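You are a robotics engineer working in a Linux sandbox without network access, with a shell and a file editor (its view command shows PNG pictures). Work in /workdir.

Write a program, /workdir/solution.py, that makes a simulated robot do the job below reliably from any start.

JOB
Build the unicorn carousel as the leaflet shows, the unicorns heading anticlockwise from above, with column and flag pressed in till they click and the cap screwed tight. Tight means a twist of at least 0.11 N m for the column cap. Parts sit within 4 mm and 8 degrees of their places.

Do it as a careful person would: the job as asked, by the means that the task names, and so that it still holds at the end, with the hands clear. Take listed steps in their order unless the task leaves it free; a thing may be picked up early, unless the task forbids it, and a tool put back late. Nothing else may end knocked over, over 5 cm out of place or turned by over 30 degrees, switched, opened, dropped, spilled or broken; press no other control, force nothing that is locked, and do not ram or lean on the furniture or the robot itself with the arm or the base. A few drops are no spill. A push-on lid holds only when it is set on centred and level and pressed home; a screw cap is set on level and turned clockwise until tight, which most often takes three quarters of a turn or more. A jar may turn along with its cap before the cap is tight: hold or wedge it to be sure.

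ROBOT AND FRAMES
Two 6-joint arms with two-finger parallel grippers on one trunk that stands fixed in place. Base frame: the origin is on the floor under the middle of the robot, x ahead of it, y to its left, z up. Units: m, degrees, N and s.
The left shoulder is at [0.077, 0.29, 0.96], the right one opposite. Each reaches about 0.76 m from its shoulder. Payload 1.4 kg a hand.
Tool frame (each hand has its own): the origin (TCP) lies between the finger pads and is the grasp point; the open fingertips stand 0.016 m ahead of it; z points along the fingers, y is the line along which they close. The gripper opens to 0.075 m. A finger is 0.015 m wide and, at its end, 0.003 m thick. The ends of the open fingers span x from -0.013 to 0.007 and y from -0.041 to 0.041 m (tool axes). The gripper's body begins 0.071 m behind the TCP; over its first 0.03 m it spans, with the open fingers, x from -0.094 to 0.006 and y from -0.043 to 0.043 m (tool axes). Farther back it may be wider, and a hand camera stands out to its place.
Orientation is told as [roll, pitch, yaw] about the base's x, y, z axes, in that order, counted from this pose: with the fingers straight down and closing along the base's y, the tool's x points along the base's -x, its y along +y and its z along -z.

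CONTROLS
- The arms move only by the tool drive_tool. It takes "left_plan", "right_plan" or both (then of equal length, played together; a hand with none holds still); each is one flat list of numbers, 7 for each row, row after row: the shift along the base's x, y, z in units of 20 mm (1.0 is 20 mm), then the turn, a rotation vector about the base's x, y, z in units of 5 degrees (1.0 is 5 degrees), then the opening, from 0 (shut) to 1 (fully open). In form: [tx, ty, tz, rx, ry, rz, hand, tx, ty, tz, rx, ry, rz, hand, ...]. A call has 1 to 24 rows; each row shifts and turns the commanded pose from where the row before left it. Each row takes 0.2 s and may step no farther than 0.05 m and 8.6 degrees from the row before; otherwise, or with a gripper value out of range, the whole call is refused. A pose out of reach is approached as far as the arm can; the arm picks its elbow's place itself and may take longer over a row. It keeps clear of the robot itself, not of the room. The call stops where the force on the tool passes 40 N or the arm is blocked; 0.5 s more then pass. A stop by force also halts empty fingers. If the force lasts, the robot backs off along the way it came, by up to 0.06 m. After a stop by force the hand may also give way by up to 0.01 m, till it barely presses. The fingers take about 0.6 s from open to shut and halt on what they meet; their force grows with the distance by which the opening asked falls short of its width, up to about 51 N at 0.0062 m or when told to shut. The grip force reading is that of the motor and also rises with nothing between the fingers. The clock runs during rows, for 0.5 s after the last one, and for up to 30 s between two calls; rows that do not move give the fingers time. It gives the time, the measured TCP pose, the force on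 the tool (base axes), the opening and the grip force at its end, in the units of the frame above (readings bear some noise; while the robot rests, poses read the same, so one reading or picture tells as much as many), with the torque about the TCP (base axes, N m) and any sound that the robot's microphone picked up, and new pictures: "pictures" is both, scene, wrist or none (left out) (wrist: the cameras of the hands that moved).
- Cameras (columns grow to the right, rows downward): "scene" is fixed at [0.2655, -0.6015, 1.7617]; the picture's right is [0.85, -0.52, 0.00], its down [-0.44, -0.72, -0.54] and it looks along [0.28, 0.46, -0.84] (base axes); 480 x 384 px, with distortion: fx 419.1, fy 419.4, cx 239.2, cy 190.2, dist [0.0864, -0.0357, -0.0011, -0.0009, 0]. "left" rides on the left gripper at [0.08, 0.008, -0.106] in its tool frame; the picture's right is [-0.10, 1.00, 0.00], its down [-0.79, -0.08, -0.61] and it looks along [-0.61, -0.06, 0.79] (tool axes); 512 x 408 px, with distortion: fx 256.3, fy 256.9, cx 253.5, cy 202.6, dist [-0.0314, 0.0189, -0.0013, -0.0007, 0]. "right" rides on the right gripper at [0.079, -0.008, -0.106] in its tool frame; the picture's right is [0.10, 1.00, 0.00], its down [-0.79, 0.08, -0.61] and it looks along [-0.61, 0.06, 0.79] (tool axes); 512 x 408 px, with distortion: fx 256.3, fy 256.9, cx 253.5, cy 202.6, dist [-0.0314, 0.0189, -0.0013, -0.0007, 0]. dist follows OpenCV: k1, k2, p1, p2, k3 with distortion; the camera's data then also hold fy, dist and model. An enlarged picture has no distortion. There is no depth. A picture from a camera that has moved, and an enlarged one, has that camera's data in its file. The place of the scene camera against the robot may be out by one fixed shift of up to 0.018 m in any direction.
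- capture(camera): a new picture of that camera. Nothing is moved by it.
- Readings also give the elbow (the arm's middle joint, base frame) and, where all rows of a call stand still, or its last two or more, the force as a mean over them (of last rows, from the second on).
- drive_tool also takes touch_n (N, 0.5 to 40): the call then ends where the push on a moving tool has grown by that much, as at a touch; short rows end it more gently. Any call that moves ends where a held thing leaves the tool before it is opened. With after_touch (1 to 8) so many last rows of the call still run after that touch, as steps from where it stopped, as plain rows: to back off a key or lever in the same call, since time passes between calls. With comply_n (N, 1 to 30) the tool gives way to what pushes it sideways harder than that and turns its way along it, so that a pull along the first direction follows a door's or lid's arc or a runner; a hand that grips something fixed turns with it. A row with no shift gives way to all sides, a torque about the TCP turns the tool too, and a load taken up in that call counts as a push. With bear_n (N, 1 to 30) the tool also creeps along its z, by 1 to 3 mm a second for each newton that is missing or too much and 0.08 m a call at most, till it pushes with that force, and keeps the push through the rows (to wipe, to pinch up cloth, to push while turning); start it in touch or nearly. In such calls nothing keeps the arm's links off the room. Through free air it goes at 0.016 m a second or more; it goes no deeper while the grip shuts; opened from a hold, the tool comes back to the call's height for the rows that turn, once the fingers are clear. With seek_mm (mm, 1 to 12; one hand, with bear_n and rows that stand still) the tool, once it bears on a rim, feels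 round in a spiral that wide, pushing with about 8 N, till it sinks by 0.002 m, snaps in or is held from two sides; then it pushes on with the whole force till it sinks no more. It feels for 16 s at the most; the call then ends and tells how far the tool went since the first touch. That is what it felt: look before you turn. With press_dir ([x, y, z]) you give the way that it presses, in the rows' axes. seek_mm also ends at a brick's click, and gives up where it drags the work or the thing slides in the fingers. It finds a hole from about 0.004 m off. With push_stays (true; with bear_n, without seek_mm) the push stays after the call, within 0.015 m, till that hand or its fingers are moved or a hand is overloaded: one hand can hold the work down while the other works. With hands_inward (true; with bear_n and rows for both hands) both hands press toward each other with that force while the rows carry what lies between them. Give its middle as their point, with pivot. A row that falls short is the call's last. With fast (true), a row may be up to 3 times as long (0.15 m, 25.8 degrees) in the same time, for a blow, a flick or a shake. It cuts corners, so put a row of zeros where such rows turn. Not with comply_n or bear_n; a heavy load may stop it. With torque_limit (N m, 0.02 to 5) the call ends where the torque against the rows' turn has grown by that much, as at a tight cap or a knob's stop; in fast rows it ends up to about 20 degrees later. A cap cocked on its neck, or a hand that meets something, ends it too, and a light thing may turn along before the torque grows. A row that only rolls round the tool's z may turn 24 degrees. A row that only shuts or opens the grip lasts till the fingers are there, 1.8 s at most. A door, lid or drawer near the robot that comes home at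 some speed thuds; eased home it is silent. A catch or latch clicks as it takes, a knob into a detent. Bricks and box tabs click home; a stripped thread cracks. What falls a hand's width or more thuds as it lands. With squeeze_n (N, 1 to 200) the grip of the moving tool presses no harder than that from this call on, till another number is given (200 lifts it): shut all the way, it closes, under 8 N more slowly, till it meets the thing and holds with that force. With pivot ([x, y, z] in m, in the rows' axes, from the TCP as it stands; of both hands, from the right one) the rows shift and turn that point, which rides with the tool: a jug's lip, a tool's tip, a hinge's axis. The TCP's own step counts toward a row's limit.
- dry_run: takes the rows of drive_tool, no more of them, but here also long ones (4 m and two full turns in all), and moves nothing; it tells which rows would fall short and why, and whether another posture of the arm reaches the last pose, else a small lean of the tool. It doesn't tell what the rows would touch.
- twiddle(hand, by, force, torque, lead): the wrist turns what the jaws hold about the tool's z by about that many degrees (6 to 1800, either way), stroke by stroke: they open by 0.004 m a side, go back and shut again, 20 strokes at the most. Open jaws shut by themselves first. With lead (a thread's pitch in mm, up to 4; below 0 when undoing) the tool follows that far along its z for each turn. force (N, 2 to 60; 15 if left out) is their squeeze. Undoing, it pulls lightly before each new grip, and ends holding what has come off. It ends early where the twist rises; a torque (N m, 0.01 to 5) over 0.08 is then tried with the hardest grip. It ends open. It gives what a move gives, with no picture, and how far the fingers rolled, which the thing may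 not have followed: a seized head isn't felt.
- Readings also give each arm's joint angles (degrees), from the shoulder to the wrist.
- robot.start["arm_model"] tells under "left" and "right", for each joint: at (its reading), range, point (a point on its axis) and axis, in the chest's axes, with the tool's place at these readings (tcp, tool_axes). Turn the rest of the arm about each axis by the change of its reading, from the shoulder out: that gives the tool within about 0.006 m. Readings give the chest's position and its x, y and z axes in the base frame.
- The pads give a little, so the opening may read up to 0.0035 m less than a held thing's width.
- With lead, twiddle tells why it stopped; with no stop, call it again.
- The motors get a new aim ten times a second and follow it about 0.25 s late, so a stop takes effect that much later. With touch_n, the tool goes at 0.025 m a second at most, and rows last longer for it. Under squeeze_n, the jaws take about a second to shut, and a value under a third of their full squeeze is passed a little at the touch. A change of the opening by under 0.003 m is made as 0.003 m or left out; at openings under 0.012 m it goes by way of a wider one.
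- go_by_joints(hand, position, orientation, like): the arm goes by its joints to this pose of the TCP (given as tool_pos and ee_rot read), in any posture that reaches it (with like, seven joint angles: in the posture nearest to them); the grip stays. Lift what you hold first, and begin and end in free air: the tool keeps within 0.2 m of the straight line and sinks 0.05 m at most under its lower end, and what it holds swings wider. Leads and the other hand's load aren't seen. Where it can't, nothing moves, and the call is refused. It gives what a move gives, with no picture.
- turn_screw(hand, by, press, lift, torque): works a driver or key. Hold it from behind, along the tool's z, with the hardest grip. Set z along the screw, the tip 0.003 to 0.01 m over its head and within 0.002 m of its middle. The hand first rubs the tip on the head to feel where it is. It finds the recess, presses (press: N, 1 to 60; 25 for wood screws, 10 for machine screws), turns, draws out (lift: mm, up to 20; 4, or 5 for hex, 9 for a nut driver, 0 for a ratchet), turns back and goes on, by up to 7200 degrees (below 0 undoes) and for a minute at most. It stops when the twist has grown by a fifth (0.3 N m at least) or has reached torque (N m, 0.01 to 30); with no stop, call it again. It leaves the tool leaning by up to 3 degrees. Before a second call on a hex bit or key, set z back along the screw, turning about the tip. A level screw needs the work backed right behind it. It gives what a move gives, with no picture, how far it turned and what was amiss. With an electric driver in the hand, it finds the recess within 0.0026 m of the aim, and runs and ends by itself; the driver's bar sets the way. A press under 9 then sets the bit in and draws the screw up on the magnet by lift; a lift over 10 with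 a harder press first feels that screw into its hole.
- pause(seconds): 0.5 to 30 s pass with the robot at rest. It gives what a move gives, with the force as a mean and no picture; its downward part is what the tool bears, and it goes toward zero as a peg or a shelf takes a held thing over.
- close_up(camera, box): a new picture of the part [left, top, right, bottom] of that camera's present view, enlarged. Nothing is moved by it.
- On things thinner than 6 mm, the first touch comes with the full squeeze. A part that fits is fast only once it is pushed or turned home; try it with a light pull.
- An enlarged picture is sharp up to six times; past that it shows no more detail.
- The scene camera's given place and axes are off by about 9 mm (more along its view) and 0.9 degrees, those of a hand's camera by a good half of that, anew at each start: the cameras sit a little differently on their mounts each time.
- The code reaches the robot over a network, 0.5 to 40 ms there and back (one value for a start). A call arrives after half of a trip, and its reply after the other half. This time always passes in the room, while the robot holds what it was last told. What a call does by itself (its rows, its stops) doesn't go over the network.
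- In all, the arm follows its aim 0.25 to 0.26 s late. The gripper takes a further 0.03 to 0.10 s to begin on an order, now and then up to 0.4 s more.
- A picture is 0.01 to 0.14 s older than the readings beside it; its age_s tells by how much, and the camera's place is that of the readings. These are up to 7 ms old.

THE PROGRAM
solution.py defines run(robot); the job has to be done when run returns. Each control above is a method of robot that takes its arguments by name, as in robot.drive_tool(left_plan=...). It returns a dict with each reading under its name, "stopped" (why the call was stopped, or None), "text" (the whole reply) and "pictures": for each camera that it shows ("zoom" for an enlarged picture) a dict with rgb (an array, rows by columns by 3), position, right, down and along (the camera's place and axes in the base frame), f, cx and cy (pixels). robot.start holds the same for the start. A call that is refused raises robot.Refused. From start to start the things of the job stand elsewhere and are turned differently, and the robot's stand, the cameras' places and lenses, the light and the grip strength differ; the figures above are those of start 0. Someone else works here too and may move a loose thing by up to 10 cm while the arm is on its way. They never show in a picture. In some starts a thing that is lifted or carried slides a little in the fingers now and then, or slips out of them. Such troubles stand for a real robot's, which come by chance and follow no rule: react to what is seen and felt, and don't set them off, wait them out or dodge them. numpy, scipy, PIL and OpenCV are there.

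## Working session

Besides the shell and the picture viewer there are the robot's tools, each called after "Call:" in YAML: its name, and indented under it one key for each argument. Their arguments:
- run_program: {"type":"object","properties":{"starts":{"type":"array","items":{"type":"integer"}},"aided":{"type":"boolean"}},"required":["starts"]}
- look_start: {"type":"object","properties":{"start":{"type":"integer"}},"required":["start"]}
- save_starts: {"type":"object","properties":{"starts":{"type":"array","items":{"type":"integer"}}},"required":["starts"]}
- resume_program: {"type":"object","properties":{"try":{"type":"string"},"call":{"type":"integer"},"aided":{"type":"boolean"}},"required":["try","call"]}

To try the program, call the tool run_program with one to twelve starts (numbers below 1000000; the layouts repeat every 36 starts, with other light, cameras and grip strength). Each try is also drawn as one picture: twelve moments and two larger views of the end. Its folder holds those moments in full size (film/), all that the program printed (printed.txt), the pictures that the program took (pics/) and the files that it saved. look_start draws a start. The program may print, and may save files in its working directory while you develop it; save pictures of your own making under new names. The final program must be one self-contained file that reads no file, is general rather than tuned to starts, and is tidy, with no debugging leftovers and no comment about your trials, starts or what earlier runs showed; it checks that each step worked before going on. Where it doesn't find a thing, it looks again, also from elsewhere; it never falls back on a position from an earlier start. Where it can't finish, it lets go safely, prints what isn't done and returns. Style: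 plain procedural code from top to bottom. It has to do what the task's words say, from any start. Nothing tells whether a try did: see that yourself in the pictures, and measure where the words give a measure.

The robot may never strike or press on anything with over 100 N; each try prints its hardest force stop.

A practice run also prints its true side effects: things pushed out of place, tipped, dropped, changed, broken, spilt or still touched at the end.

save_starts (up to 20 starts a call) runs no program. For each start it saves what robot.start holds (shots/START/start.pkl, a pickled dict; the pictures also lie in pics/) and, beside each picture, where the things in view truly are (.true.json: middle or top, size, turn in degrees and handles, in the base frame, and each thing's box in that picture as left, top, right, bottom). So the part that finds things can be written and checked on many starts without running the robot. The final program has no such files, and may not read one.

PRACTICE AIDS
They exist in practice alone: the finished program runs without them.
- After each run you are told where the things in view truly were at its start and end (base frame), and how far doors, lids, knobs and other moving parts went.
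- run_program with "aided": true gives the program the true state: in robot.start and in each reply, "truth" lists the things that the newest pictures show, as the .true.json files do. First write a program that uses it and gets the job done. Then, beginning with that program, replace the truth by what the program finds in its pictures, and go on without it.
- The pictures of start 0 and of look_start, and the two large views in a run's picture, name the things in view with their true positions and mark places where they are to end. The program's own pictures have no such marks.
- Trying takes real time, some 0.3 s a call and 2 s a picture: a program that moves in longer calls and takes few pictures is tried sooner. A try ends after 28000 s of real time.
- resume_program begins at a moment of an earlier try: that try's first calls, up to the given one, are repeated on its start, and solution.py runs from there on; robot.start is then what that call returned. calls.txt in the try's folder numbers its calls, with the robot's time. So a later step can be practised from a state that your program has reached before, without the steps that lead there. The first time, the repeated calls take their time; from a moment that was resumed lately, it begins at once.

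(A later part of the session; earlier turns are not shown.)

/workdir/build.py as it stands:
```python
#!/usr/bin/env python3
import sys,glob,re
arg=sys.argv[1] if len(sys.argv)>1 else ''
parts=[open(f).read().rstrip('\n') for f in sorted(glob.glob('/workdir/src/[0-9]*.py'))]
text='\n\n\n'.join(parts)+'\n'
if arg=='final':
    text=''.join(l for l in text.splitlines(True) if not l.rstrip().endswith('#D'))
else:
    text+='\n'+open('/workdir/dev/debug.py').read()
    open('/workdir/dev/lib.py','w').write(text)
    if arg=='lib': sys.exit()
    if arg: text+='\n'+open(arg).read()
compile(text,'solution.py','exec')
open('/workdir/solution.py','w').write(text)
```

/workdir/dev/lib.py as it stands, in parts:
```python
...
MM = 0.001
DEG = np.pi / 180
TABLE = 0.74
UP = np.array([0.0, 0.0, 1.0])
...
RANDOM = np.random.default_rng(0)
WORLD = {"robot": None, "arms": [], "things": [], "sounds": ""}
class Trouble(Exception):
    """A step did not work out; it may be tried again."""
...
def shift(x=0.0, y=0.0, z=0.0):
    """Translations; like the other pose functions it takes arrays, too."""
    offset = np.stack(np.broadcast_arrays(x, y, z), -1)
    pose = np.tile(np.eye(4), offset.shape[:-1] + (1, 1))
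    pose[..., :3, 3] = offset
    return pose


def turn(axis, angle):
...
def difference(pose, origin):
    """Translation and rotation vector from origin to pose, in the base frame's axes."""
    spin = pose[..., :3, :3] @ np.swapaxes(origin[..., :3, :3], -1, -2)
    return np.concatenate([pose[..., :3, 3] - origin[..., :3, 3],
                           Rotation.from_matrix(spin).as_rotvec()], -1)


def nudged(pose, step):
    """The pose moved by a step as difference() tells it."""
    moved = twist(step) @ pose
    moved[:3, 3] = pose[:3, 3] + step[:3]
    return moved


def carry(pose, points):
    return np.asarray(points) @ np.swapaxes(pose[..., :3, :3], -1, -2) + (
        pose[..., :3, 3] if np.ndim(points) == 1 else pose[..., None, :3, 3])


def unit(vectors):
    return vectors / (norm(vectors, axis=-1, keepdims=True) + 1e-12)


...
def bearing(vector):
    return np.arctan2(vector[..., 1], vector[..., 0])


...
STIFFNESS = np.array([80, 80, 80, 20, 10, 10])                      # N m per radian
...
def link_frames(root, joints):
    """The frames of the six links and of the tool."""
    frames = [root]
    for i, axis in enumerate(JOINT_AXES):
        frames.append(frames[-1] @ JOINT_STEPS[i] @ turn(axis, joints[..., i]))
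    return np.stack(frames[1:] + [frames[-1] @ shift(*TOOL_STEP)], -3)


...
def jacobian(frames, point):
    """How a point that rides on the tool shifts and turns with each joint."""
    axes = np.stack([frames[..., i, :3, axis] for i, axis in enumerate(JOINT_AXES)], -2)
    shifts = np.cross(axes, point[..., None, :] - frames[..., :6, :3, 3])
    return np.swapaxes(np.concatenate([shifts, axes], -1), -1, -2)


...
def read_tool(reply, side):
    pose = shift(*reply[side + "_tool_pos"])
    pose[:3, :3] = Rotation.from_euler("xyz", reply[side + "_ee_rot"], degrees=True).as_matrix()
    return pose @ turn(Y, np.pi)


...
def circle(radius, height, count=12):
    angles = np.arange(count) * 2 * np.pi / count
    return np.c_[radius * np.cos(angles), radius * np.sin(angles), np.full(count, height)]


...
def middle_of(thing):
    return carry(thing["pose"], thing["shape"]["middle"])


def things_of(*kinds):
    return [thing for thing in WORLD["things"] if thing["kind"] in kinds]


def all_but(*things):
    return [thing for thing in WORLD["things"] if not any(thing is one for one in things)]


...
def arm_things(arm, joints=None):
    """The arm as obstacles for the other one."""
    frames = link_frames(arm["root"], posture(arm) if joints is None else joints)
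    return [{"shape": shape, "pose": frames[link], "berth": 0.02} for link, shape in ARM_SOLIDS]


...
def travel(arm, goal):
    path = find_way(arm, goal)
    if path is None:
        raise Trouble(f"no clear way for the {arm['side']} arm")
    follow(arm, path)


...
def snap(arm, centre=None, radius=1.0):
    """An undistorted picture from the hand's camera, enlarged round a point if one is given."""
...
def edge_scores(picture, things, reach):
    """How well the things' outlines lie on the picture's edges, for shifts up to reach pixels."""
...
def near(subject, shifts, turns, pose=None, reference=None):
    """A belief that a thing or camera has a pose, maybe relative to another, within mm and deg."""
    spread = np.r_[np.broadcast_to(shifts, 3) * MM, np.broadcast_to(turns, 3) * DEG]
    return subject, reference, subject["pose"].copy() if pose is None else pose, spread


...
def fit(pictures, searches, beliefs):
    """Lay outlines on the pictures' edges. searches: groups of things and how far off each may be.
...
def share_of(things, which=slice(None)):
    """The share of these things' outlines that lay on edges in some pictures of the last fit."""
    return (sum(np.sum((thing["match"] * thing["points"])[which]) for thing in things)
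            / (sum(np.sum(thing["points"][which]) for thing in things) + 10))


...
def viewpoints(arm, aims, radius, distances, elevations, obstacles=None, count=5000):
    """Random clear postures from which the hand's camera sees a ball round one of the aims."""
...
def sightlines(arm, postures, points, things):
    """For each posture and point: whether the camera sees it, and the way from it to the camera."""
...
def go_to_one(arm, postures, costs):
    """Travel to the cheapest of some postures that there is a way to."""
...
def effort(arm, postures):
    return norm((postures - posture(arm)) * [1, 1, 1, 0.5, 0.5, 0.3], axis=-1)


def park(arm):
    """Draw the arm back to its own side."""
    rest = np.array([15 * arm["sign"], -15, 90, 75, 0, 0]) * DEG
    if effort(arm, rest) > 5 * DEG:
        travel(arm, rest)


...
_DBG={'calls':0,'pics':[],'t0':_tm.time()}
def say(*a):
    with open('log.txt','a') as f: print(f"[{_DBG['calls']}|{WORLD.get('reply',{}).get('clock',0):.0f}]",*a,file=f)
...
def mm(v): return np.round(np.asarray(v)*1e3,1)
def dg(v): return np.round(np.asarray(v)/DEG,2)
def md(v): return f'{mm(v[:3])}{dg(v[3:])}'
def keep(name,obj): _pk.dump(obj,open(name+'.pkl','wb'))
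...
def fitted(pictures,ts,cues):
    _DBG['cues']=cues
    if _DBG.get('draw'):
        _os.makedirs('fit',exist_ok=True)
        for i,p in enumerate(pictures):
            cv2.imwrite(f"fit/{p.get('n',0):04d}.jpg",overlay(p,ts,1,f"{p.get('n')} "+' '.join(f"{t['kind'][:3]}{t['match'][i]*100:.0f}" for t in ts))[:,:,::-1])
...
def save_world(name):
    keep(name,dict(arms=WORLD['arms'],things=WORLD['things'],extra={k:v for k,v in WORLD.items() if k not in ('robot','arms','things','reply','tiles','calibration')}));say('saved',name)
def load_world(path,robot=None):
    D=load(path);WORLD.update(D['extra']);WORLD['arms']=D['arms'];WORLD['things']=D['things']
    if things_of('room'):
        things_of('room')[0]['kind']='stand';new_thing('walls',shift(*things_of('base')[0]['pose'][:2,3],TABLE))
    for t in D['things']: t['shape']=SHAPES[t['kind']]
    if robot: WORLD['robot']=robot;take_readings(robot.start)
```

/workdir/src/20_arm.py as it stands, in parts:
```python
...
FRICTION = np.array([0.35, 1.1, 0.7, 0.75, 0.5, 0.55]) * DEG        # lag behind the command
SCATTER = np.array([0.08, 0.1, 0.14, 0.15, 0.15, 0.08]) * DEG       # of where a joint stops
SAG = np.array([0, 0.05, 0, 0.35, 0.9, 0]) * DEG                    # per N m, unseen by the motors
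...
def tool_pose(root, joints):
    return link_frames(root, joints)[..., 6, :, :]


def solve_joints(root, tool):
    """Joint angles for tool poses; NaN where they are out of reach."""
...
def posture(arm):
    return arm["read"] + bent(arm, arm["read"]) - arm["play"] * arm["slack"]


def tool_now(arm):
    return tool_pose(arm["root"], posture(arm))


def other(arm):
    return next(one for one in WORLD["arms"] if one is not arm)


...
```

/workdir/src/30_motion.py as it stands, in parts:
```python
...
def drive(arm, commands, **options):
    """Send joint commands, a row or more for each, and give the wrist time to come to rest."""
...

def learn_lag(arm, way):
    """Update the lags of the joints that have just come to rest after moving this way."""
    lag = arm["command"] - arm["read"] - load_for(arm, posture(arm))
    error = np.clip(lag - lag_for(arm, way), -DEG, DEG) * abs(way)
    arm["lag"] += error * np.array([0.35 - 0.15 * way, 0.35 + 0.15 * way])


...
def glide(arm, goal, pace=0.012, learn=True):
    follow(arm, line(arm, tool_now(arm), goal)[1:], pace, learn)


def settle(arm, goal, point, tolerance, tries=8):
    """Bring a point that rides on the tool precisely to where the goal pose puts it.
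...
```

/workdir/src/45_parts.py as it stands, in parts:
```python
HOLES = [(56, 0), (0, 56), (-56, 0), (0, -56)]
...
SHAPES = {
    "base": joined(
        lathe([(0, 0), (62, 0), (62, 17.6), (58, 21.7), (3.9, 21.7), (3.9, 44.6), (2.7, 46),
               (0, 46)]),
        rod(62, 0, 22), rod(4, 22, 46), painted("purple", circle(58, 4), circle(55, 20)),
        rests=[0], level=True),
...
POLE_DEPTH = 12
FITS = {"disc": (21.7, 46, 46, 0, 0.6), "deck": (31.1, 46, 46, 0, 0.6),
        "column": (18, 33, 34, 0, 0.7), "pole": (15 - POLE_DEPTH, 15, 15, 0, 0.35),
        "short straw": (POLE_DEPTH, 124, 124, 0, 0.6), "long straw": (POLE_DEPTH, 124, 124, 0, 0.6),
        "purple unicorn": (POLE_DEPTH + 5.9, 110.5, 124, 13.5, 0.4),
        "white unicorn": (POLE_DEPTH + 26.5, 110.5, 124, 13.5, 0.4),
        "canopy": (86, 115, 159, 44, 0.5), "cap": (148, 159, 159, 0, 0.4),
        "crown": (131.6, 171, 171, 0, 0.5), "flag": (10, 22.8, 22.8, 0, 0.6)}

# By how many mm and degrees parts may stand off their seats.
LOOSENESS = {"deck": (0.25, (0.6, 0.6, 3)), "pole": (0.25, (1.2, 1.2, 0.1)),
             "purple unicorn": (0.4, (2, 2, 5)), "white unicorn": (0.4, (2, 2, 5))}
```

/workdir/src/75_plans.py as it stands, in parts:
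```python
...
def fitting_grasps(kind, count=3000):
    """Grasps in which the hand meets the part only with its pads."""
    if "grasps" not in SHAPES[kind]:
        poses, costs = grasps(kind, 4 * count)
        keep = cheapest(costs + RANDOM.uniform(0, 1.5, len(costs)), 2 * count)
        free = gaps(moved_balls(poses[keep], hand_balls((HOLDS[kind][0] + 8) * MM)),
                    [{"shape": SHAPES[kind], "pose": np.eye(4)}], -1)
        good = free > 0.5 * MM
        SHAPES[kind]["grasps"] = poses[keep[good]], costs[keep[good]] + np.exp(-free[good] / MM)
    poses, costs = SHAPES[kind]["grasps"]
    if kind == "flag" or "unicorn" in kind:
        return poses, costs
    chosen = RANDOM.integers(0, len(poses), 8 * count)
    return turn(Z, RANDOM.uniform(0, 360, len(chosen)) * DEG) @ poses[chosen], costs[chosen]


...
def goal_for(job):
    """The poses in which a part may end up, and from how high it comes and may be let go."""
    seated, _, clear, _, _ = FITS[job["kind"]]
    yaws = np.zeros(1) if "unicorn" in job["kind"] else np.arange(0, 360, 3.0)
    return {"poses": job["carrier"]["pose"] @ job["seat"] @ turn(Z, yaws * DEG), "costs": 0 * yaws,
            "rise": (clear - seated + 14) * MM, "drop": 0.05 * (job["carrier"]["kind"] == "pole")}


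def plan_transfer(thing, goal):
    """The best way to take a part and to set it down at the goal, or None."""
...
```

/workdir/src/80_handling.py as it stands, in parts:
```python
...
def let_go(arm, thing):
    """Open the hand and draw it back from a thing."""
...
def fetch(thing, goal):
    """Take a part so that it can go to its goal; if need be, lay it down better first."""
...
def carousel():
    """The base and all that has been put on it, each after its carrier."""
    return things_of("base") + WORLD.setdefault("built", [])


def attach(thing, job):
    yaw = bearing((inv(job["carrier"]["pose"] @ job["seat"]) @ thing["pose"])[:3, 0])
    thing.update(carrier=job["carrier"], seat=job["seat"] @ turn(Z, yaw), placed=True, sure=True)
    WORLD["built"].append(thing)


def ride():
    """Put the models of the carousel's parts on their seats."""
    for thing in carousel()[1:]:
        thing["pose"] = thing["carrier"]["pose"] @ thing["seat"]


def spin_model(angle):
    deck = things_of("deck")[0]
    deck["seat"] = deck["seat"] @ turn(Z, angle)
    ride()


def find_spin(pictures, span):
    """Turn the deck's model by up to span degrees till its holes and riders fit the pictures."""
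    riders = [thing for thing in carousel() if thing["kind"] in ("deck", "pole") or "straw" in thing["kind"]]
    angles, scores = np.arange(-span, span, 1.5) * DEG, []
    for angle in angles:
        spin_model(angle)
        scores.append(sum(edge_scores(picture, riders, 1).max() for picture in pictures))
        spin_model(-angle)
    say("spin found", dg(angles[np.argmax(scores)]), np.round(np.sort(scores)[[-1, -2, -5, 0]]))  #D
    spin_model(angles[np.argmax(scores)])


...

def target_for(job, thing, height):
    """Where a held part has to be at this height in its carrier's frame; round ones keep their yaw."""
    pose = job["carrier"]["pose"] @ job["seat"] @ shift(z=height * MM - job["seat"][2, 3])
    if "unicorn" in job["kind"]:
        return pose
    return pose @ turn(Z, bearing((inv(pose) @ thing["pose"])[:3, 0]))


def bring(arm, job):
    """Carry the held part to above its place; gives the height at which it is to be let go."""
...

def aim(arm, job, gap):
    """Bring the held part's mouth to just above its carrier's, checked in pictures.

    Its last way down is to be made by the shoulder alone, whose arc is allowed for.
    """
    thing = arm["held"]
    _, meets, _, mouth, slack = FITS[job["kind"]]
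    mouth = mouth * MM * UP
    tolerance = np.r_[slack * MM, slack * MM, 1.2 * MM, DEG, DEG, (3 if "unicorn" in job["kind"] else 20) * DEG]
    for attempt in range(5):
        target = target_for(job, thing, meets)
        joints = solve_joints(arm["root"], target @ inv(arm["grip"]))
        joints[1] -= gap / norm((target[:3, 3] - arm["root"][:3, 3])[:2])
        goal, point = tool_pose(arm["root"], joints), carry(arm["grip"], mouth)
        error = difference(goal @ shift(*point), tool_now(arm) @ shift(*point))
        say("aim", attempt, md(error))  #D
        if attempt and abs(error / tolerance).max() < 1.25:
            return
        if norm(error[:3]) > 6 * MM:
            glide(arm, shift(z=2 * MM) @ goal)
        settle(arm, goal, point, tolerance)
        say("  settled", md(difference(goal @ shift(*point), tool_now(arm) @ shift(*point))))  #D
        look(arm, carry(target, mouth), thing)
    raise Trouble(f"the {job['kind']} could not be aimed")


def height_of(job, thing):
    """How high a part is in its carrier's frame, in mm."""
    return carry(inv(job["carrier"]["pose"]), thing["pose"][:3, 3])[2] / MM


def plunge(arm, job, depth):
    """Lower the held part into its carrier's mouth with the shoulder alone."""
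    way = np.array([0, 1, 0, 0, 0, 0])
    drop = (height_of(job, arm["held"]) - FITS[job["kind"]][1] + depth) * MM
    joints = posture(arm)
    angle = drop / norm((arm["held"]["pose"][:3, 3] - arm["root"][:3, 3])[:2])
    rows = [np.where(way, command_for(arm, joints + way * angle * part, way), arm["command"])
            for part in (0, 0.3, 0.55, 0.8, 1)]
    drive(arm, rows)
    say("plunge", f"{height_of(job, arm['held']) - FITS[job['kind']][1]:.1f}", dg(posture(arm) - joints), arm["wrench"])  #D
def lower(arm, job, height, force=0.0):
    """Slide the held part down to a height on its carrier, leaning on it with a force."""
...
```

```bash
cd /workdir && python3 - <<'E'
def sub(f,a,b):
    s=open(f).read(); assert s.count(a)==1,(f,a,s.count(a)); open(f,'w').write(s.replace(a,b))
s=open('src/80_handling.py').read()
i=s.index('def find_spin'); j=s.index('def target_for')
s=s[:i]+'''def find_spin(picture, span):
    """Turn the deck's model by up to span degrees till its holes and poles fit the picture."""
    riders = [thing for thing in carousel() if thing["kind"] in ("deck", "pole")]
    angles, scores = np.arange(-span, span + 1, 1.5) * DEG, []
    poses = [thing["pose"] for thing in riders]
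    for angle in angles:
        for thing, pose in zip(riders, poses):
            thing["pose"] = poses[0] @ turn(Z, angle) @ inv(poses[0]) @ pose
        scores.append(edge_scores(picture, riders, 1).max() + 4 * (angle == 0))
    if angles[np.argmax(scores)]: say("  spin found", dg(angles[np.argmax(scores)]), np.round(np.sort(scores)[[-1, -2, -5, 0]]))  #D
    spin_model(angles[np.argmax(scores)])


def watch(arm, point, sweep):
    """Bring the other hand's camera to where it sees a point from another side than this one's."""
    watcher = other(arm)
    busy = [one for joints in sweep for one in arm_things(arm, joints)]
    obstacles = WORLD["things"] + busy + arm_things(arm)
    postures = np.vstack([viewpoints(watcher, point, radius, (0.17, 0.38), (10, 65), obstacles)
                          for radius in (0.04, 0.07)])
    around = np.vstack([carry(one["pose"], one["shape"]["corners"]) for one in carousel() + [arm["held"]] if one])
    around = around[np.argsort(norm(around - point, axis=1).clip(0.09) + RANDOM.uniform(0, 0.01, len(around)))[:40]]
    mouth = sightlines(watcher, postures, point + circle(0.008, 0.002, 8), all_but(arm["held"]))[0].mean(1)
    rest = sightlines(watcher, postures, around, [])[0].mean(1)
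    ways = carry(tool_pose(watcher["root"], postures), watcher["mount"][:3, 3]) - point
    own = unit(carry(tool_now(arm), arm["mount"][:3, 3]) - point)
    across = norm(np.cross(unit(ways), own), axis=1)
    costs = (-3 * mouth - 3 * rest - 2.5 * across + 3 * norm(ways, axis=1)
             + abs(unit(ways)[:, 2] - 0.5) + 0.1 * effort(watcher, postures))
    i = go_to_one(watcher, postures, costs)
    say("watch", f"seen {mouth[i]:.2f} {rest[i]:.2f} across {across[i]:.2f}", mm(ways[i]))  #D


def carousel_beliefs(anchors, doubt):
    base = anchors[0]
    return [near(base, (doubt, doubt, 1.5), (0.3, 0.3, 0.1), shift(*base["pose"][:2, 3], TABLE))] + [
        near(one, *LOOSENESS.get(one["kind"], (0.25, 0.5)), one["seat"], one["carrier"])
        for one in anchors[1:]]


def look(arm, point, thing=None, spread=(1, 1), span=9):
    """Fit the carousel, and a thing that may be off by spread, in both hands' pictures.

    The other arm's picture finds the carousel. Then this arm's camera is taken to be right, so
    that all comes out in this arm's own frame. The deck may have spun by span degrees.
    """
    pictures = [snap(one, point, 0.095) for one in (arm, other(arm))]
    anchors = [one for one in carousel() if one["kind"] in ANCHORS]
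    base, camera, decks = anchors[0], pictures[1]["pose"], anchors[1:2]
    home = shift(*base["pose"][:2, 3], TABLE)
    for attempt in range(5):
        base["pose"], pictures[1]["pose"] = home, camera
        if attempt:
            base["pose"] = nudged(home, RANDOM.normal(0, np.r_[[2 * MM] * 3, DEG, DEG, 0]))
        ride()
        fit(pictures[1:], [(anchors, (8 + 4 * attempt) * MM)], carousel_beliefs(anchors, 8))
        if decks:
            find_spin(pictures[1], span)
        beliefs = carousel_beliefs(anchors, 3) + [near(pictures[1], 2, 0.4)]
        fit(pictures, [(anchors, 5 * MM)], beliefs)
        if share_of(anchors) > 0.72 - 0.04 * attempt:
            break
        say("  poor", f"{share_of(anchors, 0):.2f} {share_of(anchors, 1):.2f}")  #D
    else:
        base["pose"] = home
        ride()
        raise Trouble("the carousel is not as it was")
    if thing:
        was = thing["pose"]  #D
        fit(pictures, [(anchors, 0), ([thing], 2.5 * spread[0] * MM)], beliefs + [near(thing, *spread)])
        if thing is arm["held"]:
            arm["grip"] = inv(tool_now(arm)) @ thing["pose"]
        say("look", thing["kind"], thing["match"], thing["points"], md(difference(thing["pose"], was)))  #D
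    for deck in decks:
        deck["seat"] = deck["seat"] @ turn(Z, bearing((inv(base["pose"] @ deck["seat"]) @ deck["pose"])[:3, 0]))
    ride(anchors)
    say("  anchors", f"{share_of(anchors, 0):.2f} {share_of(anchors, 1):.2f}", sum(one["points"] for one in anchors), "base", md(difference(base["pose"], home)), "cam", md(difference(pictures[1]["pose"], camera)))  #D
    return pictures


'''+s[j:]
i=s.index('def ride('); j=s.index('def spin_model')
s=s[:i]+'''def ride(fitted=()):
    """Put the models of the carousel's parts on their seats, except those that were just fitted."""
    for thing in carousel()[1:]:
        if not any(thing is one for one in fitted):
            thing["pose"] = thing["carrier"]["pose"] @ thing["seat"]


'''+s[j:]
i=s.index('def aim('); j=s.index('def height_of')
s=s[:i]+'''def aim(arm, job, gap):
    """Bring the held part's mouth to just above its carrier's, checked in pictures.

    Its last way down is to be made by the shoulder alone, whose arc is allowed for.
    """
    thing = arm["held"]
    _, meets, _, mouth, slack = FITS[job["kind"]]
    mouth = mouth * MM * UP
    tolerance = np.r_[slack * MM, slack * MM, 1.3 * MM, DEG, DEG, (3 if "unicorn" in job["kind"] else 20) * DEG]
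    for attempt in range(5):
        target = target_for(job, thing, meets)
        joints = solve_joints(arm["root"], target @ inv(arm["grip"]))
        joints[1] -= gap / norm((target[:3, 3] - arm["root"][:3, 3])[:2])
        goal, point = tool_pose(arm["root"], joints), carry(arm["grip"], mouth)
        error = difference(goal @ shift(*point), tool_now(arm) @ shift(*point))
        say("aim", attempt, md(error))  #D
        if attempt and abs(error / tolerance).max() < 1.2 + 0.15 * attempt:
            return
        if norm(error[:3]) > 6 * MM:
            glide(arm, shift(z=2 * MM) @ goal)
        settle(arm, goal, point, tolerance, 5)
        say("  settled", md(difference(goal @ shift(*point), tool_now(arm) @ shift(*point))))  #D
        look(arm, carry(target, mouth), thing)


def offset_of(job, thing):
    """Where a part's mouth is, in mm, from where it meets its carrier's."""
    _, meets, _, mouth, _ = FITS[job["kind"]]
    return carry(inv(target_for(job, thing, meets)) @ thing["pose"], mouth * MM * UP) / MM - mouth * UP


def engage(arm, job):
    """Get the held part started on its carrier."""
    thing = arm["held"]
    _, meets, _, mouth, _ = FITS[job["kind"]]
    for _ in range(4):
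        aim(arm, job, 2.5 * MM)
        for depth in (4, 6):
            plunge(arm, job, depth)
            look(arm, carry(thing["pose"], mouth * MM * UP), thing)
            offset = offset_of(job, thing)
            say("engage", offset)  #D
            if norm(offset[:2]) > 2.5:
                break
            if offset[2] < -2.3:
                return
        glide(arm, shift(z=(7 - offset[2]) * MM) @ tool_now(arm))
        look(arm, carry(thing["pose"], mouth * MM * UP), thing, (2, 3))
    raise Trouble(f"the {job['kind']} does not go on")


'''+s[j:]
open('src/80_handling.py','w').write(s)
sub('src/45_parts.py','"pole": (15 - POLE_DEPTH, 15, 15, 0, 0.35)','"pole": (15 - POLE_DEPTH, 15, 15, 0, 0.65)')
sub('src/45_parts.py','''13.5, 0.4),
        "white unicorn": (POLE_DEPTH + 26.5, 110.5, 124, 13.5, 0.4),''','''13.5, 0.65),
        "white unicorn": (POLE_DEPTH + 26.5, 110.5, 124, 13.5, 0.65),''')
sub('src/45_parts.py','''44, 0.5), "cap": (148, 159, 159, 0, 0.4),
        "crown": (131.6, 171, 171, 0, 0.5)''','''44, 0.6), "cap": (148, 159, 159, 0, 0.6),
        "crown": (131.6, 171, 171, 0, 0.6)''')
sub('src/45_parts.py','# By how many mm','ANCHORS = ("base", "deck", "column", "pole", "canopy", "cap")\n# By how many mm')
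sub('src/20_arm.py','[0.08, 0.1, 0.14, 0.15, 0.15, 0.08]','[0.1, 0.18, 0.16, 0.15, 0.16, 0.15]')
sub('src/30_motion.py','''        learn_lag(arm, way)


def set_jaws''','''        arm["slack"] = np.where(chosen, way, arm["slack"])
        learn_lag(arm, way)


def set_jaws''')
sub('src/75_plans.py','''        SHAPES[kind]["grasps"] = poses[keep[good]], costs[keep[good]] + np.exp(-free[good] / MM)
''','''        poses, costs = poses[keep[good]], costs[keep[good]] + np.exp(-free[good] / MM)
        mouths = carry(inv(poses @ WORLD["arms"][0]["mount"]), FITS[kind][3] * MM * UP)
        aside = np.arctan2(abs(mouths[:, 1]), mouths[:, 2])
        SHAPES[kind]["grasps"] = poses, costs + np.clip(aside / (10 * DEG) - 2.6, 0, 2)
''')
E
cat > dev/t_x.py <<'E'
def desc(pl):
    if pl is None: return None
    a=pl['arm'];h=pl['hold'];z=h[:3,2];x=h[:3,0]
    return f"{a['side'][0]} c{pl['cost']:.2f} al {np.arctan2(-x[2],-z[2])/DEG:.0f} z {h[2,3]/MM:.0f} op {pl['opening']/MM:.0f}"
def put(job,th):
    kind=job['kind'];say('PUT',kind,desc(plan_transfer(th,goal_for(job))))
    arm=fetch(th,goal_for(job));drop=bring(arm,job);say(arm['side'],dg(posture(arm)),'drop',drop)
    P=lambda:carry(th['pose'],FITS[kind][3]*MM*UP)
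    look(arm,P(),th,(3,3))
    engage(arm,job)
    for f in (1,2,3):
        lower(arm,job,FITS[kind][0]+drop/MM,f*(drop==0));look(arm,P(),th,(1,2));say('height',height_of(job,th))
        if height_of(job,th)<FITS[kind][0]+drop/MM+2.5: break
    lower(arm,job,height_of(job,th),0)
    let_go(arm,th)
    th['pose']=target_for(job,th,FITS[kind][0])
    look(arm,middle_of(th),th,(2,2));say('height',height_of(job,th),md(difference(th['pose'],job['carrier']['pose']@job['seat'])))
    attach(th,job)
def run(robot):
    load_world('/workdir/runs/023_start5/w_column.pkl',robot);_DBG['draw']=1
    base=things_of('base')[0];deck=things_of('deck')[0];things_of('column')[0]['seat'][2,3]=.018;ride()
    try:
        kind='pole';arm=WORLD['arms'][1]
        for k in range(4):
            job=dict(kind=kind,carrier=deck,seat=shift(*np.array(HOLES[k])*MM,FITS[kind][0]*MM)@turn(Z,90*DEG*(k+1)))
            put(job,[t for t in things_of(kind) if not t['placed']][0]);save_world('w_'+kind+str(k))
    except Trouble as e: print('TROUBLE',e)
E
./build.py dev/t_x.py
```

```text
(no output)
```

Call:
resume_program:
  try: "023_start5"
  call: 277

```text
start 5: the program ran to its end; ended at 892 s after 200 calls; force stops 0; side effects: merry pole2 is still touched; picture: runs/027_start5/film.png
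truly, at the start (base frame, m): carousel base middle [0.47, -0.022, 0.763], turned -72.0 degrees; bearing disc middle [0.449, -0.552, 0.745], turned 178.0 degrees; carousel deck middle [0.598, -0.414, 0.764], turned 131.0 degrees; carousel pole middle [0.427, -0.277, 0.811], turned -90.0 degrees; long straw middle [0.625, -0.027, 0.76], turned -78.0 degrees; foam unicorn middle [0.382, 0.332, 0.779], turned 175.0 degrees; carousel pole middle [0.427, -0.327, 0.811], turned -90.0 degrees; short straw middle [0.625, -0.132, 0.749], turned 160.0 degrees; foam unicorn middle [0.377, 0.282, 0.779], turned 175.0 degrees; carousel pole middle [0.427, -0.377, 0.811], turned -90.0 degrees; long straw middle [0.437, -0.454, 0.769], turned 39.0 degrees; foam unicorn middle [0.372, 0.232, 0.779], turned 175.0 degrees; carousel pole middle [0.427, -0.427, 0.811], turned -90.0 degrees; short straw middle [0.401, -0.173, 0.749], turned -17.0 degrees; foam unicorn middle [0.367, 0.182, 0.779], turned 175.0 degrees; striped canopy middle [0.582, 0.334, 0.774], turned -23.0 degrees
truly, at the end (base frame, m): carousel base middle [0.47, -0.022, 0.763], turned -72.0 degrees; carousel deck middle [0.471, -0.022, 0.789], turned 112.0 degrees; long straw middle [0.625, -0.027, 0.76], turned -78.0 degrees; foam unicorn middle [0.382, 0.332, 0.779], turned 175.0 degrees; short straw middle [0.625, -0.132, 0.749], turned 160.0 degrees; foam unicorn middle [0.377, 0.282, 0.779], turned 175.0 degrees; carousel pole middle [0.525, 0.001, 0.846], turned -52.0 degrees; foam unicorn middle [0.372, 0.232, 0.779], turned 175.0 degrees; carousel pole middle [0.496, -0.071, 0.839], turned -40.0 degrees; short straw middle [0.401, -0.173, 0.749], turned -17.0 degrees; foam unicorn middle [0.367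, 0.182, 0.779], turned 175.0 degrees; striped canopy middle [0.582, 0.334, 0.774], turned -23.0 degrees; roof crown middle [0.516, -0.146, 0.752], turned -143.0 degrees; striped column middle [0.476, -0.019, 0.87], turned -143.0 degrees; column cap middle [0.329, 0.126, 0.76], turned -24.0 degrees; roof flag middle [0.601, 0.104, 0.747], turned 123.0 degrees
TROUBLE the way down is out of reach
```

```bash
cd /workdir && ./lg 0 "anchors\|look\|  at\|lifted\|gap\|width" 160 | sed 's/  */ /g' | head -90
```

```text
[0|597] PUT pole r c0.21 al 46 z 67 op 22
[6|617] take pole right share 0.85 [2.7 1.4 0.5][-0.3 1.78 -0. ]
[9|623] settled [ 0.7 -0.2 0.4][-0.21 -0.19 0.78]
[13|636] watch seen 1.00 1.00 across 0.95 [-230.7 1.4 113.9]
[13|636] right [ 17.27 43.96 76.31 40.89 -42.98 -60.08] drop 0.0
[15|636] aim 0 [-1.7 0.8 -9.5][-2.27 -1.97 -0.01]
[21|649] settled [-0. -0.2 -1.5][-0.15 -1.04 1.12]
[23|649] aim 1 [-0.7 0.7 -1.6][ 0.07 -0.92 0.01]
[24|652] plunge -1.4 [ 0. 0.77 -0.17 -0.18 0. 0.1 ] [-7.2 -1.4 0.8 -0.04 -0.07 -0.01]
[26|652] engage [ 1.18 -1.02 -0.99]
[27|654] plunge -1.3 [ 0. 0.05 -0.01 -0. 0. 0. ] [-3.8 -0.8 3. -0.07 0.01 -0.02]
[29|654] engage [ 1.34 -1. -1.17]
[32|656] aim 0 [-1.5 0.8 -1.8][ 0.38 -1.19 0.01]
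[34|661] settled [-0.1 0. 0.4][ 0.06 -0.4 -1.91]
[36|661] aim 1 [-0.7 -0.7 0.1][-0.17 -0.3 0. ]
[37|664] plunge 0.1 [ 0. 0.3 -0.08 0.04 0. -0.29] [-2.1 -0.7 1. -0.02 0.09 0.02]
[39|664] engage [ 1.54 -0.68 -0.43]
[40|666] plunge -1.1 [ 0. 0.11 -0.05 0. 0. -0.01] [-4.7 -1.7 1.4 -0.05 0.02 0.05]
[42|666] engage [ 1.73 -0.61 -0.91]
[45|669] aim 0 [-2.3 -0.9 -4.3][-0.06 -0.4 0. ]
[47|674] settled [-0.5 -0.3 -0. ][ 0.08 -0.71 -0.39]
[49|674] aim 1 [-0.3 -0.2 0.8][ 0.07 -0.75 0.01]
[50|676] plunge -3.3 [ 0. 0.6 -0.02 0.01 0. 0.11] [-4.1 -1.2 1.5 0. -0.02 0.02]
[52|676] engage [-0.53 0.55 -3.75]
[53|679] lower 1 -2.0 [ 0.5 -0.2 -2.1][ 0.16 -0.09 -0.02] [6.9 1.3 0.8 0.05 0.07 0.04]
[55|679] height 2.0378343871881865
[56|681] lower 0 1.5 [1.1 0.6 1.5][ 0.13 -0.37 0.19] [-8.4 -1. 0.6 -0.05 -0.04 -0.04]
[60|684] height 2.4375410907024886 [-0.5 0.5 -0.6][ 2.2 -0.63 33.04]
[60|684] saved w_pole0
[60|684] PUT pole l c2.99 al 87 z 114 op 22
[65|703] take pole right share 0.69 [-0.3 1.2 0.4][ 0.58 -0.71 0. ]
[68|710] settled [-0.3 -0.2 1. ][-0.1 -0.51 0.1 ]
[72|723] watch seen 1.00 1.00 across 0.98 [ -6.8 243.5 108. ]
[72|723] right [ 14.53 64.36 44.22 59.9 -55.87 103.31] drop 0.0
[74|723] aim 0 [ -5.3 0.2 -20.7][-1.58 2.25 -0. ]
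[78|732] settled [-0.5 -0.5 -1.1][-0.54 0.24 -0.26]
[80|732] aim 1 [-1.9 2.2 -1.2][-0.3 0.74 0. ]
[82|737] settled [-0.5 0.1 -1.2][-0.06 0.52 -0.05]
[84|737] aim 2 [-0.4 -0.2 -1.1][0.37 0.76 0.01]
[85|740] plunge 0.4 [ 0. -0.13 0.76 -0.5 0.24 -0.02] [-0.5 -0.1 1.1 0.03 0.14 0.01]
[87|740] engage [ 0.14 -0.86 1.31]
[88|743] plunge 1.1 [ 0. 0.16 -0.32 0.46 0.03 -0.36] [-3.6 -1.3 1.7 0.07 0.08 0.02]
[90|743] engage [-1.01 -0.26 -0.05]
[93|745] aim 0 [5.9 2.5 1.9][ 1.51 -2.19 0.01]
[99|757] settled [ 0.3 0.1 -0.8][ 0.57 -0.29 -0.03]
[101|757] aim 1 [-0.7 0.9 -1.2][ 0.57 -0.39 0. ]
[106|769] settled [-2.6 -0.6 -3. ][ 0.07 0.48 -0.34]
[108|769] aim 2 [-3.3 -0.6 -3.3][0.52 0.62 0.01]
[113|780] settled [ 2.3 -0.2 -0.6][ 0.44 -0.47 -0.17]
[115|780] aim 3 [2.7 1.2 0.1][ 0.64 -0.53 0. ]
[116|782] settled [-0. 0.4 -0.6][ 0.46 0.08 -0. ]
[118|782] aim 4 [ 0.2 0.5 -0.6][1.2 0.1 0. ]
[119|785] plunge -0.4 [ 0. 0.41 -0.02 -0.62 -0. 0. ] [-8.1 -1.1 0.4 -0.07 0. -0.05]
[121|785] engage [ 1.87 -1.4 0.14]
[122|788] plunge -0.5 [ 0. -0. 0.16 -0.17 -0. 0. ] [-6.1 -1.3 1.7 -0.06 0.03 -0.03]
[124|788] engage [ 1.69 -1.86 0.35]
[127|790] aim 0 [ 0.5 1.5 -2. ][ 1.75 -0.23 -0. ]
[132|802] settled [-1.6 -0.4 -2.5][1.21 0.13 0.27]
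[134|802] aim 1 [-3.4 -0.7 -3.5][ 1.55 0.44 -0. ]
[139|813] settled [-1.5 -0.4 0. ][ 1.51 0.42 -0.36]
[141|813] aim 2 [-0.5 0.4 0.4][1.1 0.19 0. ]
[142|816] plunge 0.8 [ 0. -0.21 0.66 -0.62 0.06 0.48] [-1.8 -1.2 1.4 0.09 -0.02 0.02]
[144|816] engage [ 2.01 -1.48 1.61]
[145|818] plunge -0.3 [ 0. 0.43 -0.41 0.04 0. 0. ] [-7.1 -1.6 1.3 0.03 0.01 0. ]
[147|818] engage [ 1.76 -1.68 -0.45]
[150|820] aim 0 [ 0.7 1.1 -2.1][ 3.21 -0.36 -0.03]
[155|832] settled [-1.6 0.2 -2.1][ 0.23 -0.33 -0.49]
[157|832] aim 1 [-1.8 0. -2. ][-0.02 -0.24 0. ]
[162|843] settled [-0.9 0.3 -1.3][-0.07 -0. -0.14]
[164|843] aim 2 [-1.9 0.2 -1.1][-0.02 0. 0. ]
[169|854] settled [-1.8 -0.8 -2.5][-0.36 0.19 -0.29]
[171|854] aim 3 [-1.8 -0.5 -3.1][-0.65 0.25 0. ]
[176|865] settled [-2.5 -0.6 -3.5][-0.77 0.97 -0.44]
[178|865] aim 4 [-2. -0.3 -2.8][-0.68 0.81 0. ]
[183|876] settled [ 0.6 0.4 -0.3][-0.52 0.1 0.2 ]
[186|879] plunge -2.3 [ 0. 0.95 -0.78 0.48 0. -0.89] [-8.5 0. 1.9 -0.06 -0.03 -0.05]
[188|879] engage [-0.77 -0.33 -0.95]
[189|882] plunge -1.6 [ 0. -0. 0.19 -0.14 -0.08 0. ] [-7.5 -0.7 2. -0.09 -0.01 -0.01]
[191|882] engage [-0.86 -0.44 -3.53]
[192|885] lower 1 8.1 [2.9 0.8 8.1][ 0.4 -0.74 0.01] [-11.1 -1.6 2.3 0.08 -0.08 0.04]
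[194|885] poor 0.42 0.82
[194|885] poor 0.42 0.82
[194|885] poor 0.34 0.74
[194|885] height 9.11925088268184
[195|888] lower 2 7.8 [3.8 0.7 7.7][ 0.13 -0.68 -0.13] [-0.5 -0.7 2.6 0.14 0. 0. ]
[197|888] poor 0.37 0.87
[197|888] poor 0.37 0.86
[197|888] height 12.270899827960035
[198|892] lower 3 6.0 [-0.5 1.8 5.9][ 0.41 -0.74 0.29] [-0.6 -0.2 2.3 0.08 0.09 -0.04]
[200|892] spin found 1.5 [139. 138. 122. 109.]
```

```bash
cd /workdir && tail -5 runs/027_start5/calls.txt | cut -c1-300; ls runs/027_start5; cat > dev/t_y.py <<'E'
def run(robot):
    load_world('/workdir/runs/023_start5/w_column.pkl',robot)
    arm=WORLD['arms'][1];L=[]
    for q in ([-20,50,44,60,-30,40],[-20,20,90,40,-30,40]):
        q=np.array(q)*DEG;travel(arm,q)
        def rec(tag):
            F=link_frames(arm['stand'],arm['read']);tau=jacobian(F,F[6,:3,3]).T@arm['wrench']
            L.append((tag,arm['command'].copy(),arm['read'].copy(),tau));say(tag,'read',dg(arm['read']-q),'lag',dg(arm['command']-arm['read']),'tau/K',dg(tau/STIFFNESS))
        rec('come')
        for k in range(3): drive(arm,[arm['command']]*3);rec('still')
        for j,d in ((1,.3),(1,.3),(1,.3),(1,.3),(1,.3),(1,.3),(5,.4),(5,.4),(5,-.8),(5,-.8),(1,-1),(1,-1),(1,-.5),(1,-.5)):
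            drive(arm,[arm['command']+np.eye(6)[j]*d*DEG]*2);rec(f'j{j+1}{d:+}')
    keep('L',L)
E
./build.py dev/t_y.py
```

```text
473 888.6 s close_up
474 888.6 s close_up
475 892.1 s drive_tool
476 892.2 s close_up
477 892.2 s close_up
calls.txt
film
film.png
fit
log.txt
pics
printed.txt
solution.py
w_pole0.pkl
```

Call:
resume_program:
  try: "023_start5"
  call: 277

```text
start 5: the program ran to its end; ended at 655 s after 37 calls; force stops 0; side effects: none; picture: runs/028_start5/film.png
truly, at the start (base frame, m): carousel base middle [0.47, -0.022, 0.763], turned -72.0 degrees; bearing disc middle [0.449, -0.552, 0.745], turned 178.0 degrees; carousel deck middle [0.598, -0.414, 0.764], turned 131.0 degrees; carousel pole middle [0.427, -0.277, 0.811], turned -90.0 degrees; long straw middle [0.625, -0.027, 0.76], turned -78.0 degrees; foam unicorn middle [0.382, 0.332, 0.779], turned 175.0 degrees; carousel pole middle [0.427, -0.327, 0.811], turned -90.0 degrees; short straw middle [0.625, -0.132, 0.749], turned 160.0 degrees; foam unicorn middle [0.377, 0.282, 0.779], turned 175.0 degrees; carousel pole middle [0.427, -0.377, 0.811], turned -90.0 degrees; long straw middle [0.437, -0.454, 0.769], turned 39.0 degrees; foam unicorn middle [0.372, 0.232, 0.779], turned 175.0 degrees; carousel pole middle [0.427, -0.427, 0.811], turned -90.0 degrees; short straw middle [0.401, -0.173, 0.749], turned -17.0 degrees; foam unicorn middle [0.367, 0.182, 0.779], turned 175.0 degrees; striped canopy middle [0.582, 0.334, 0.774], turned -23.0 degrees
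truly, at the end (base frame, m): carousel base middle [0.47, -0.022, 0.763], turned -72.0 degrees; carousel deck middle [0.47, -0.022, 0.787], turned 107.0 degrees; long straw middle [0.625, -0.027, 0.76], turned -78.0 degrees; foam unicorn middle [0.382, 0.332, 0.779], turned 175.0 degrees; short straw middle [0.625, -0.132, 0.749], turned 160.0 degrees; foam unicorn middle [0.377, 0.282, 0.779], turned 175.0 degrees; foam unicorn middle [0.372, 0.232, 0.779], turned 175.0 degrees; short straw middle [0.401, -0.173, 0.749], turned -17.0 degrees; foam unicorn middle [0.367, 0.182, 0.779], turned 175.0 degrees; striped canopy middle [0.582, 0.334, 0.774], turned -23.0 degrees; roof crown middle [0.516, -0.146, 0.752], turned -143.0 degrees; striped column middle [0.47, -0.022, 0.869], turned -149.0 degrees; column cap middle [0.329, 0.126, 0.76], turned -24.0 degrees; roof flag middle [0.601, 0.104, 0.747], turned 123.0 degrees; carousel second parts board middle [0.49, -0.35, 0.753], turned -90.0 degrees; carousel first parts board middle [0.468, 0.223, 0.756], turned -95.0 degrees
```

```bash
cd /workdir && ./lg 0 | cut -c8-
```

```text
 come read [-0.24 -0.36 -0.18  4.04  1.37 -3.21] lag [-0.21  0.85 -0.02  0.01 -1.14  0.65] tau/K [ 0.9   1.24  2.03  6.77 -0.1  -2.16]
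 still read [-0.24 -0.32 -0.27  4.11  1.33 -3.22] lag [-0.21  0.8   0.08 -0.07 -1.1   0.65] tau/K [ 1.12  0.94  1.82  6.49 -1.01 -2.  ]
 still read [-0.25 -0.32 -0.28  4.12  1.33 -3.22] lag [-0.2   0.81  0.08 -0.07 -1.09  0.65] tau/K [ 0.94  1.05  1.81  6.23 -0.47 -2.02]
 still read [-0.25 -0.31 -0.29  4.1   1.33 -3.21] lag [-0.21  0.8   0.09 -0.05 -1.1   0.65] tau/K [ 0.88  0.69  1.6   6.08 -0.87 -1.75]
 j2+0.3 read [-0.29 -0.46  0.    3.92  1.21 -2.93] lag [-0.17  1.24 -0.2   0.12 -0.98  0.36] tau/K [ 0.42  0.09  0.76  3.46 -0.49 -1.16]
 j2+0.3 read [-0.29  0.35 -0.39  4.24  1.16 -2.9 ] lag [-0.16  0.74  0.19 -0.19 -0.92  0.34] tau/K [ 1.25  1.23  1.89  6.13 -0.92 -1.68]
 j2+0.3 read [-0.28  0.27 -0.19  4.12  1.16 -2.9 ] lag [-0.17  1.12 -0.   -0.07 -0.93  0.33] tau/K [ 0.58  0.68  1.12  3.75 -0.23 -1.04]
 j2+0.3 read [-0.28  0.96 -0.32  4.39  1.19 -2.89] lag [-0.18  0.72  0.13 -0.34 -0.95  0.32] tau/K [ 0.23 -0.32  0.2   1.82 -0.77 -0.38]
] j2+0.3 read [-0.27  1.18 -0.72  4.6   1.11 -2.87] lag [-0.18  0.81  0.52 -0.55 -0.88  0.3 ] tau/K [ 0.89  0.67  1.41  5.21 -0.65 -1.29]
] j2+0.3 read [-0.27  1.09 -0.51  4.5   1.11 -2.87] lag [-0.19  1.2   0.32 -0.45 -0.88  0.3 ] tau/K [ 0.5  -0.39  0.49  3.45 -1.45 -0.42]
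] j6+0.4 read [-0.29  1.01 -0.32  4.37  1.13 -2.61] lag [-0.17  1.28  0.12 -0.32 -0.9   0.45] tau/K [ 0.27 -0.08  0.39  2.14 -0.38 -0.48]
] j6+0.4 read [-0.32  1.43 -0.67  4.6   1.   -2.29] lag [-0.14  0.85  0.48 -0.55 -0.77  0.52] tau/K [ 1.28  0.72  1.43  5.19 -1.46 -1.24]
] j6-0.8 read [-0.32  1.52 -0.76  4.63  0.98 -2.39] lag [-0.13  0.77  0.57 -0.58 -0.75 -0.18] tau/K [ 1.08  0.41  1.39  5.8  -1.74 -0.98]
] j6-0.8 read [-0.3   1.69 -0.97  4.75  0.99 -2.91] lag [-0.16  0.59  0.77 -0.71 -0.75 -0.46] tau/K [ 0.8   1.13  1.82  6.19 -0.23 -1.19]
] j2-1 read [-0.29  1.53 -0.79  4.58  1.   -2.93] lag [-0.17 -0.24  0.59 -0.54 -0.77 -0.44] tau/K [ 0.46  0.47  0.67  2.06 -0.14 -0.42]
] j2-1 read [-0.33  1.43 -0.65  4.46  1.01 -2.88] lag [-0.13 -1.14  0.45 -0.41 -0.78 -0.49] tau/K [ 0.15  0.67  0.44  0.47  1.01 -0.23]
] j2-0.5 read [-0.3   1.37 -0.59  4.42  1.03 -2.89] lag [-0.15 -1.58  0.4  -0.38 -0.8  -0.48] tau/K [-0.06  0.71  0.39  0.12  1.34 -0.4 ]
] j2-0.5 read [-0.32  1.43 -0.79  4.49  1.   -2.88] lag [-0.13 -2.14  0.6  -0.45 -0.77 -0.49] tau/K [ 0.04  1.02  0.75  1.08  2.07 -0.6 ]
] come read [ 0.13 -0.7   0.03  3.29  1.3  -3.33] lag [-0.15 -1.3   1.34 -1.43 -0.2  -0.61] tau/K [-0.8  -0.33 -1.33 -3.67  1.57  1.08]
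] still read [ 0.13 -0.71  0.05  3.3   1.3  -3.33] lag [-0.14 -1.29  1.33 -1.44 -0.19 -0.61] tau/K [-0.64 -0.09 -1.1  -3.42  1.59  0.83]
] still read [ 0.12 -0.74  0.09  3.28  1.3  -3.33] lag [-0.14 -1.25  1.28 -1.42 -0.19 -0.61] tau/K [-0.57 -0.34 -1.29 -3.45  0.97  1.34]
] still read [ 0.13 -0.75  0.11  3.28  1.3  -3.33] lag [-0.15 -1.25  1.26 -1.42 -0.19 -0.6 ] tau/K [-0.36 -0.36 -1.24 -3.28  0.32  1.14]
] j2+0.3 read [ 0.12 -0.76  0.47  2.85  1.3  -3.31] lag [-0.14 -0.94  0.9  -0.99 -0.2  -0.63] tau/K [-0.5  -0.11 -1.05 -3.07  1.31  1.09]
] j2+0.3 read [ 0.2  -0.7   0.39  2.9   1.29 -3.38] lag [-0.21 -0.69  0.98 -1.04 -0.19 -0.56] tau/K [-0.24 -0.14 -0.37 -0.79  0.26  0.74]
] j2+0.3 read [ 0.16 -0.71  0.42  2.88  1.3  -3.43] lag [-0.18 -0.38  0.96 -1.02 -0.2  -0.51] tau/K [-0.02 -0.44 -0.73 -1.46 -0.51  0.88]
] j2+0.3 read [ 0.13 -0.7   0.5   2.6   1.28 -3.42] lag [-0.15 -0.09  0.87 -0.74 -0.18 -0.52] tau/K [-0.51 -0.53 -1.15 -2.62  0.48  1.  ]
] j2+0.3 read [ 0.11 -0.69  0.52  2.6   1.22 -3.49] lag [-0.13  0.19  0.86 -0.74 -0.12 -0.45] tau/K [-0.25 -0.56 -0.88 -1.75 -0.27  1.01]
] j2+0.3 read [ 0.12 -0.67  0.52  2.48  1.21 -3.49] lag [-0.13  0.48  0.85 -0.62 -0.11 -0.45] tau/K [-0.06  0.13 -0.08 -0.38  0.38  0.54]
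] j6+0.4 read [ 0.14 -0.66  0.53  2.51  1.23 -3.42] lag [-0.15  0.46  0.84 -0.65 -0.13 -0.12] tau/K [-0.08 -0.28 -0.35 -0.64 -0.13  0.24]
] j6+0.4 read [ 0.17 -0.65  0.54  2.49  1.21 -3.29] lag [-0.18  0.45  0.83 -0.63 -0.11  0.15] tau/K [ 0.1  -0.14  0.01  0.26 -0.64 -0.17]
] j6-0.8 read [ 0.15 -0.62  0.52  2.52  1.22 -3.47] lag [-0.16  0.42  0.85 -0.66 -0.11 -0.47] tau/K [-0.24 -0.22 -0.1   0.21  0.2   0.33]
] j6-0.8 read [ 0.18 -0.62  0.54  2.52  1.2  -4.01] lag [-0.2   0.42  0.83 -0.66 -0.1  -0.73] tau/K [-0.19 -0.25 -0.26 -0.38 -0.01  0.16]
] j2-1 read [ 0.13 -0.7   0.6   2.43  1.25 -4.07] lag [-0.14 -0.49  0.77 -0.57 -0.15 -0.67] tau/K [-0.64 -0.21 -0.83 -2.25  1.26  0.79]
] j2-1 read [ 0.1  -0.77  0.67  2.37  1.28 -4.1 ] lag [-0.11 -1.43  0.71 -0.51 -0.18 -0.64] tau/K [-0.16  0.13 -0.45 -1.7   0.99  0.44]
] j2-0.5 read [ 0.15 -1.16  0.7   2.43  1.32 -4.23] lag [-0.16 -1.54  0.67 -0.57 -0.21 -0.51] tau/K [-0.22  0.   -0.7  -2.37  1.06  0.58]
] j2-0.5 read [ 0.09 -1.94  0.8   2.33  1.3  -4.33] lag [-0.1  -1.25  0.57 -0.47 -0.19 -0.4 ] tau/K [-0.67 -0.04 -1.   -3.15  2.09  0.74]
```

```bash
cd /workdir && cat > dev/t_y.py <<'E'
def run(robot):
    load_world('/workdir/runs/023_start5/w_column.pkl',robot)
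    arm=WORLD['arms'][1];L=[];park(other(arm))
    deck=things_of('deck')[0];base=things_of('base')[0];things_of('column')[0]['seat'][2,3]=.018;ride()
    P=viewpoints(arm,middle_of(deck),.08,(.17,.25),(25,60),count=20000)
    for q in (P[P[:,2].argmin()],P[P[:,2].argmax()]):
        travel(arm,q);say(dg(q));first=[]
        def rec(tag):
            r=WORLD['reply'];p=snap(arm,middle_of(deck),.08);cam=p['pose']
            if not first: fit([p],[([base,deck],.01)],carousel_beliefs([base,deck],8));find_spin(p,45);fit([p],[([base,deck],.003)],carousel_beliefs([base,deck],8))
            fit([p],[([base,deck],.003)],[near(p,5,1)])
            seen=p['pose']@inv(arm['mount']);now=tool_now(arm);raw=np.array(r['right_joint angles'])[[0,1,3,4,5,6]];T=read_tool(r,'right')
            if not first: first.extend([seen,now,raw,arm['read'],T])
            say(tag,'raw',raw-first[2],'ref',dg(arm['read']-first[3]),'told',md(difference(T,first[4])),'seen',md(difference(seen,first[0])))
        rec('come')
        for k in range(1): drive(arm,[arm['command']]*3);rec('still')
        for j,d in ((1,-.3),(1,.3),(1,-.3),(1,.3),(1,-.3),(1,.3),(0,.1),(0,-.1),(0,.1),(0,-.1),(1,.5),(1,.5),(1,.5),(1,.5)):
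            drive(arm,[arm['command']+np.eye(6)[j]*d*DEG]*2);rec(f'j{j+1}{d:+}')
E
./build.py dev/t_y.py
```

```text
(no output)
```

Call:
resume_program:
  try: "023_start5"
  call: 277

```text
start 5: the program ran to its end; ended at 663 s after 68 calls; force stops 0; side effects: none; picture: runs/029_start5/film.png
truly, at the start (base frame, m): carousel base middle [0.47, -0.022, 0.763], turned -72.0 degrees; bearing disc middle [0.449, -0.552, 0.745], turned 178.0 degrees; carousel deck middle [0.598, -0.414, 0.764], turned 131.0 degrees; carousel pole middle [0.427, -0.277, 0.811], turned -90.0 degrees; long straw middle [0.625, -0.027, 0.76], turned -78.0 degrees; foam unicorn middle [0.382, 0.332, 0.779], turned 175.0 degrees; carousel pole middle [0.427, -0.327, 0.811], turned -90.0 degrees; short straw middle [0.625, -0.132, 0.749], turned 160.0 degrees; foam unicorn middle [0.377, 0.282, 0.779], turned 175.0 degrees; carousel pole middle [0.427, -0.377, 0.811], turned -90.0 degrees; long straw middle [0.437, -0.454, 0.769], turned 39.0 degrees; foam unicorn middle [0.372, 0.232, 0.779], turned 175.0 degrees; carousel pole middle [0.427, -0.427, 0.811], turned -90.0 degrees; short straw middle [0.401, -0.173, 0.749], turned -17.0 degrees; foam unicorn middle [0.367, 0.182, 0.779], turned 175.0 degrees; striped canopy middle [0.582, 0.334, 0.774], turned -23.0 degrees
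truly, at the end (base frame, m): carousel base middle [0.47, -0.022, 0.763], turned -72.0 degrees; carousel deck middle [0.47, -0.022, 0.787], turned 107.0 degrees; long straw middle [0.625, -0.027, 0.76], turned -78.0 degrees; foam unicorn middle [0.382, 0.332, 0.779], turned 175.0 degrees; short straw middle [0.625, -0.132, 0.749], turned 160.0 degrees; foam unicorn middle [0.377, 0.282, 0.779], turned 175.0 degrees; carousel pole middle [0.427, -0.377, 0.811], turned -90.0 degrees; foam unicorn middle [0.372, 0.232, 0.779], turned 175.0 degrees; carousel pole middle [0.427, -0.427, 0.811], turned -90.0 degrees; short straw middle [0.401, -0.173, 0.749], turned -17.0 degrees; foam unicorn middle [0.367, 0.182, 0.779], turned 175.0 degrees; striped canopy middle [0.582, 0.334, 0.774], turned -23.0 degrees; roof crown middle [0.516, -0.146, 0.752], turned -143.0 degrees; striped column middle [0.47, -0.022, 0.869], turned -149.0 degrees; column cap middle [0.329, 0.126, 0.76], turned -24.0 degrees; roof flag middle [0.601, 0.104, 0.747], turned 123.0 degrees
```

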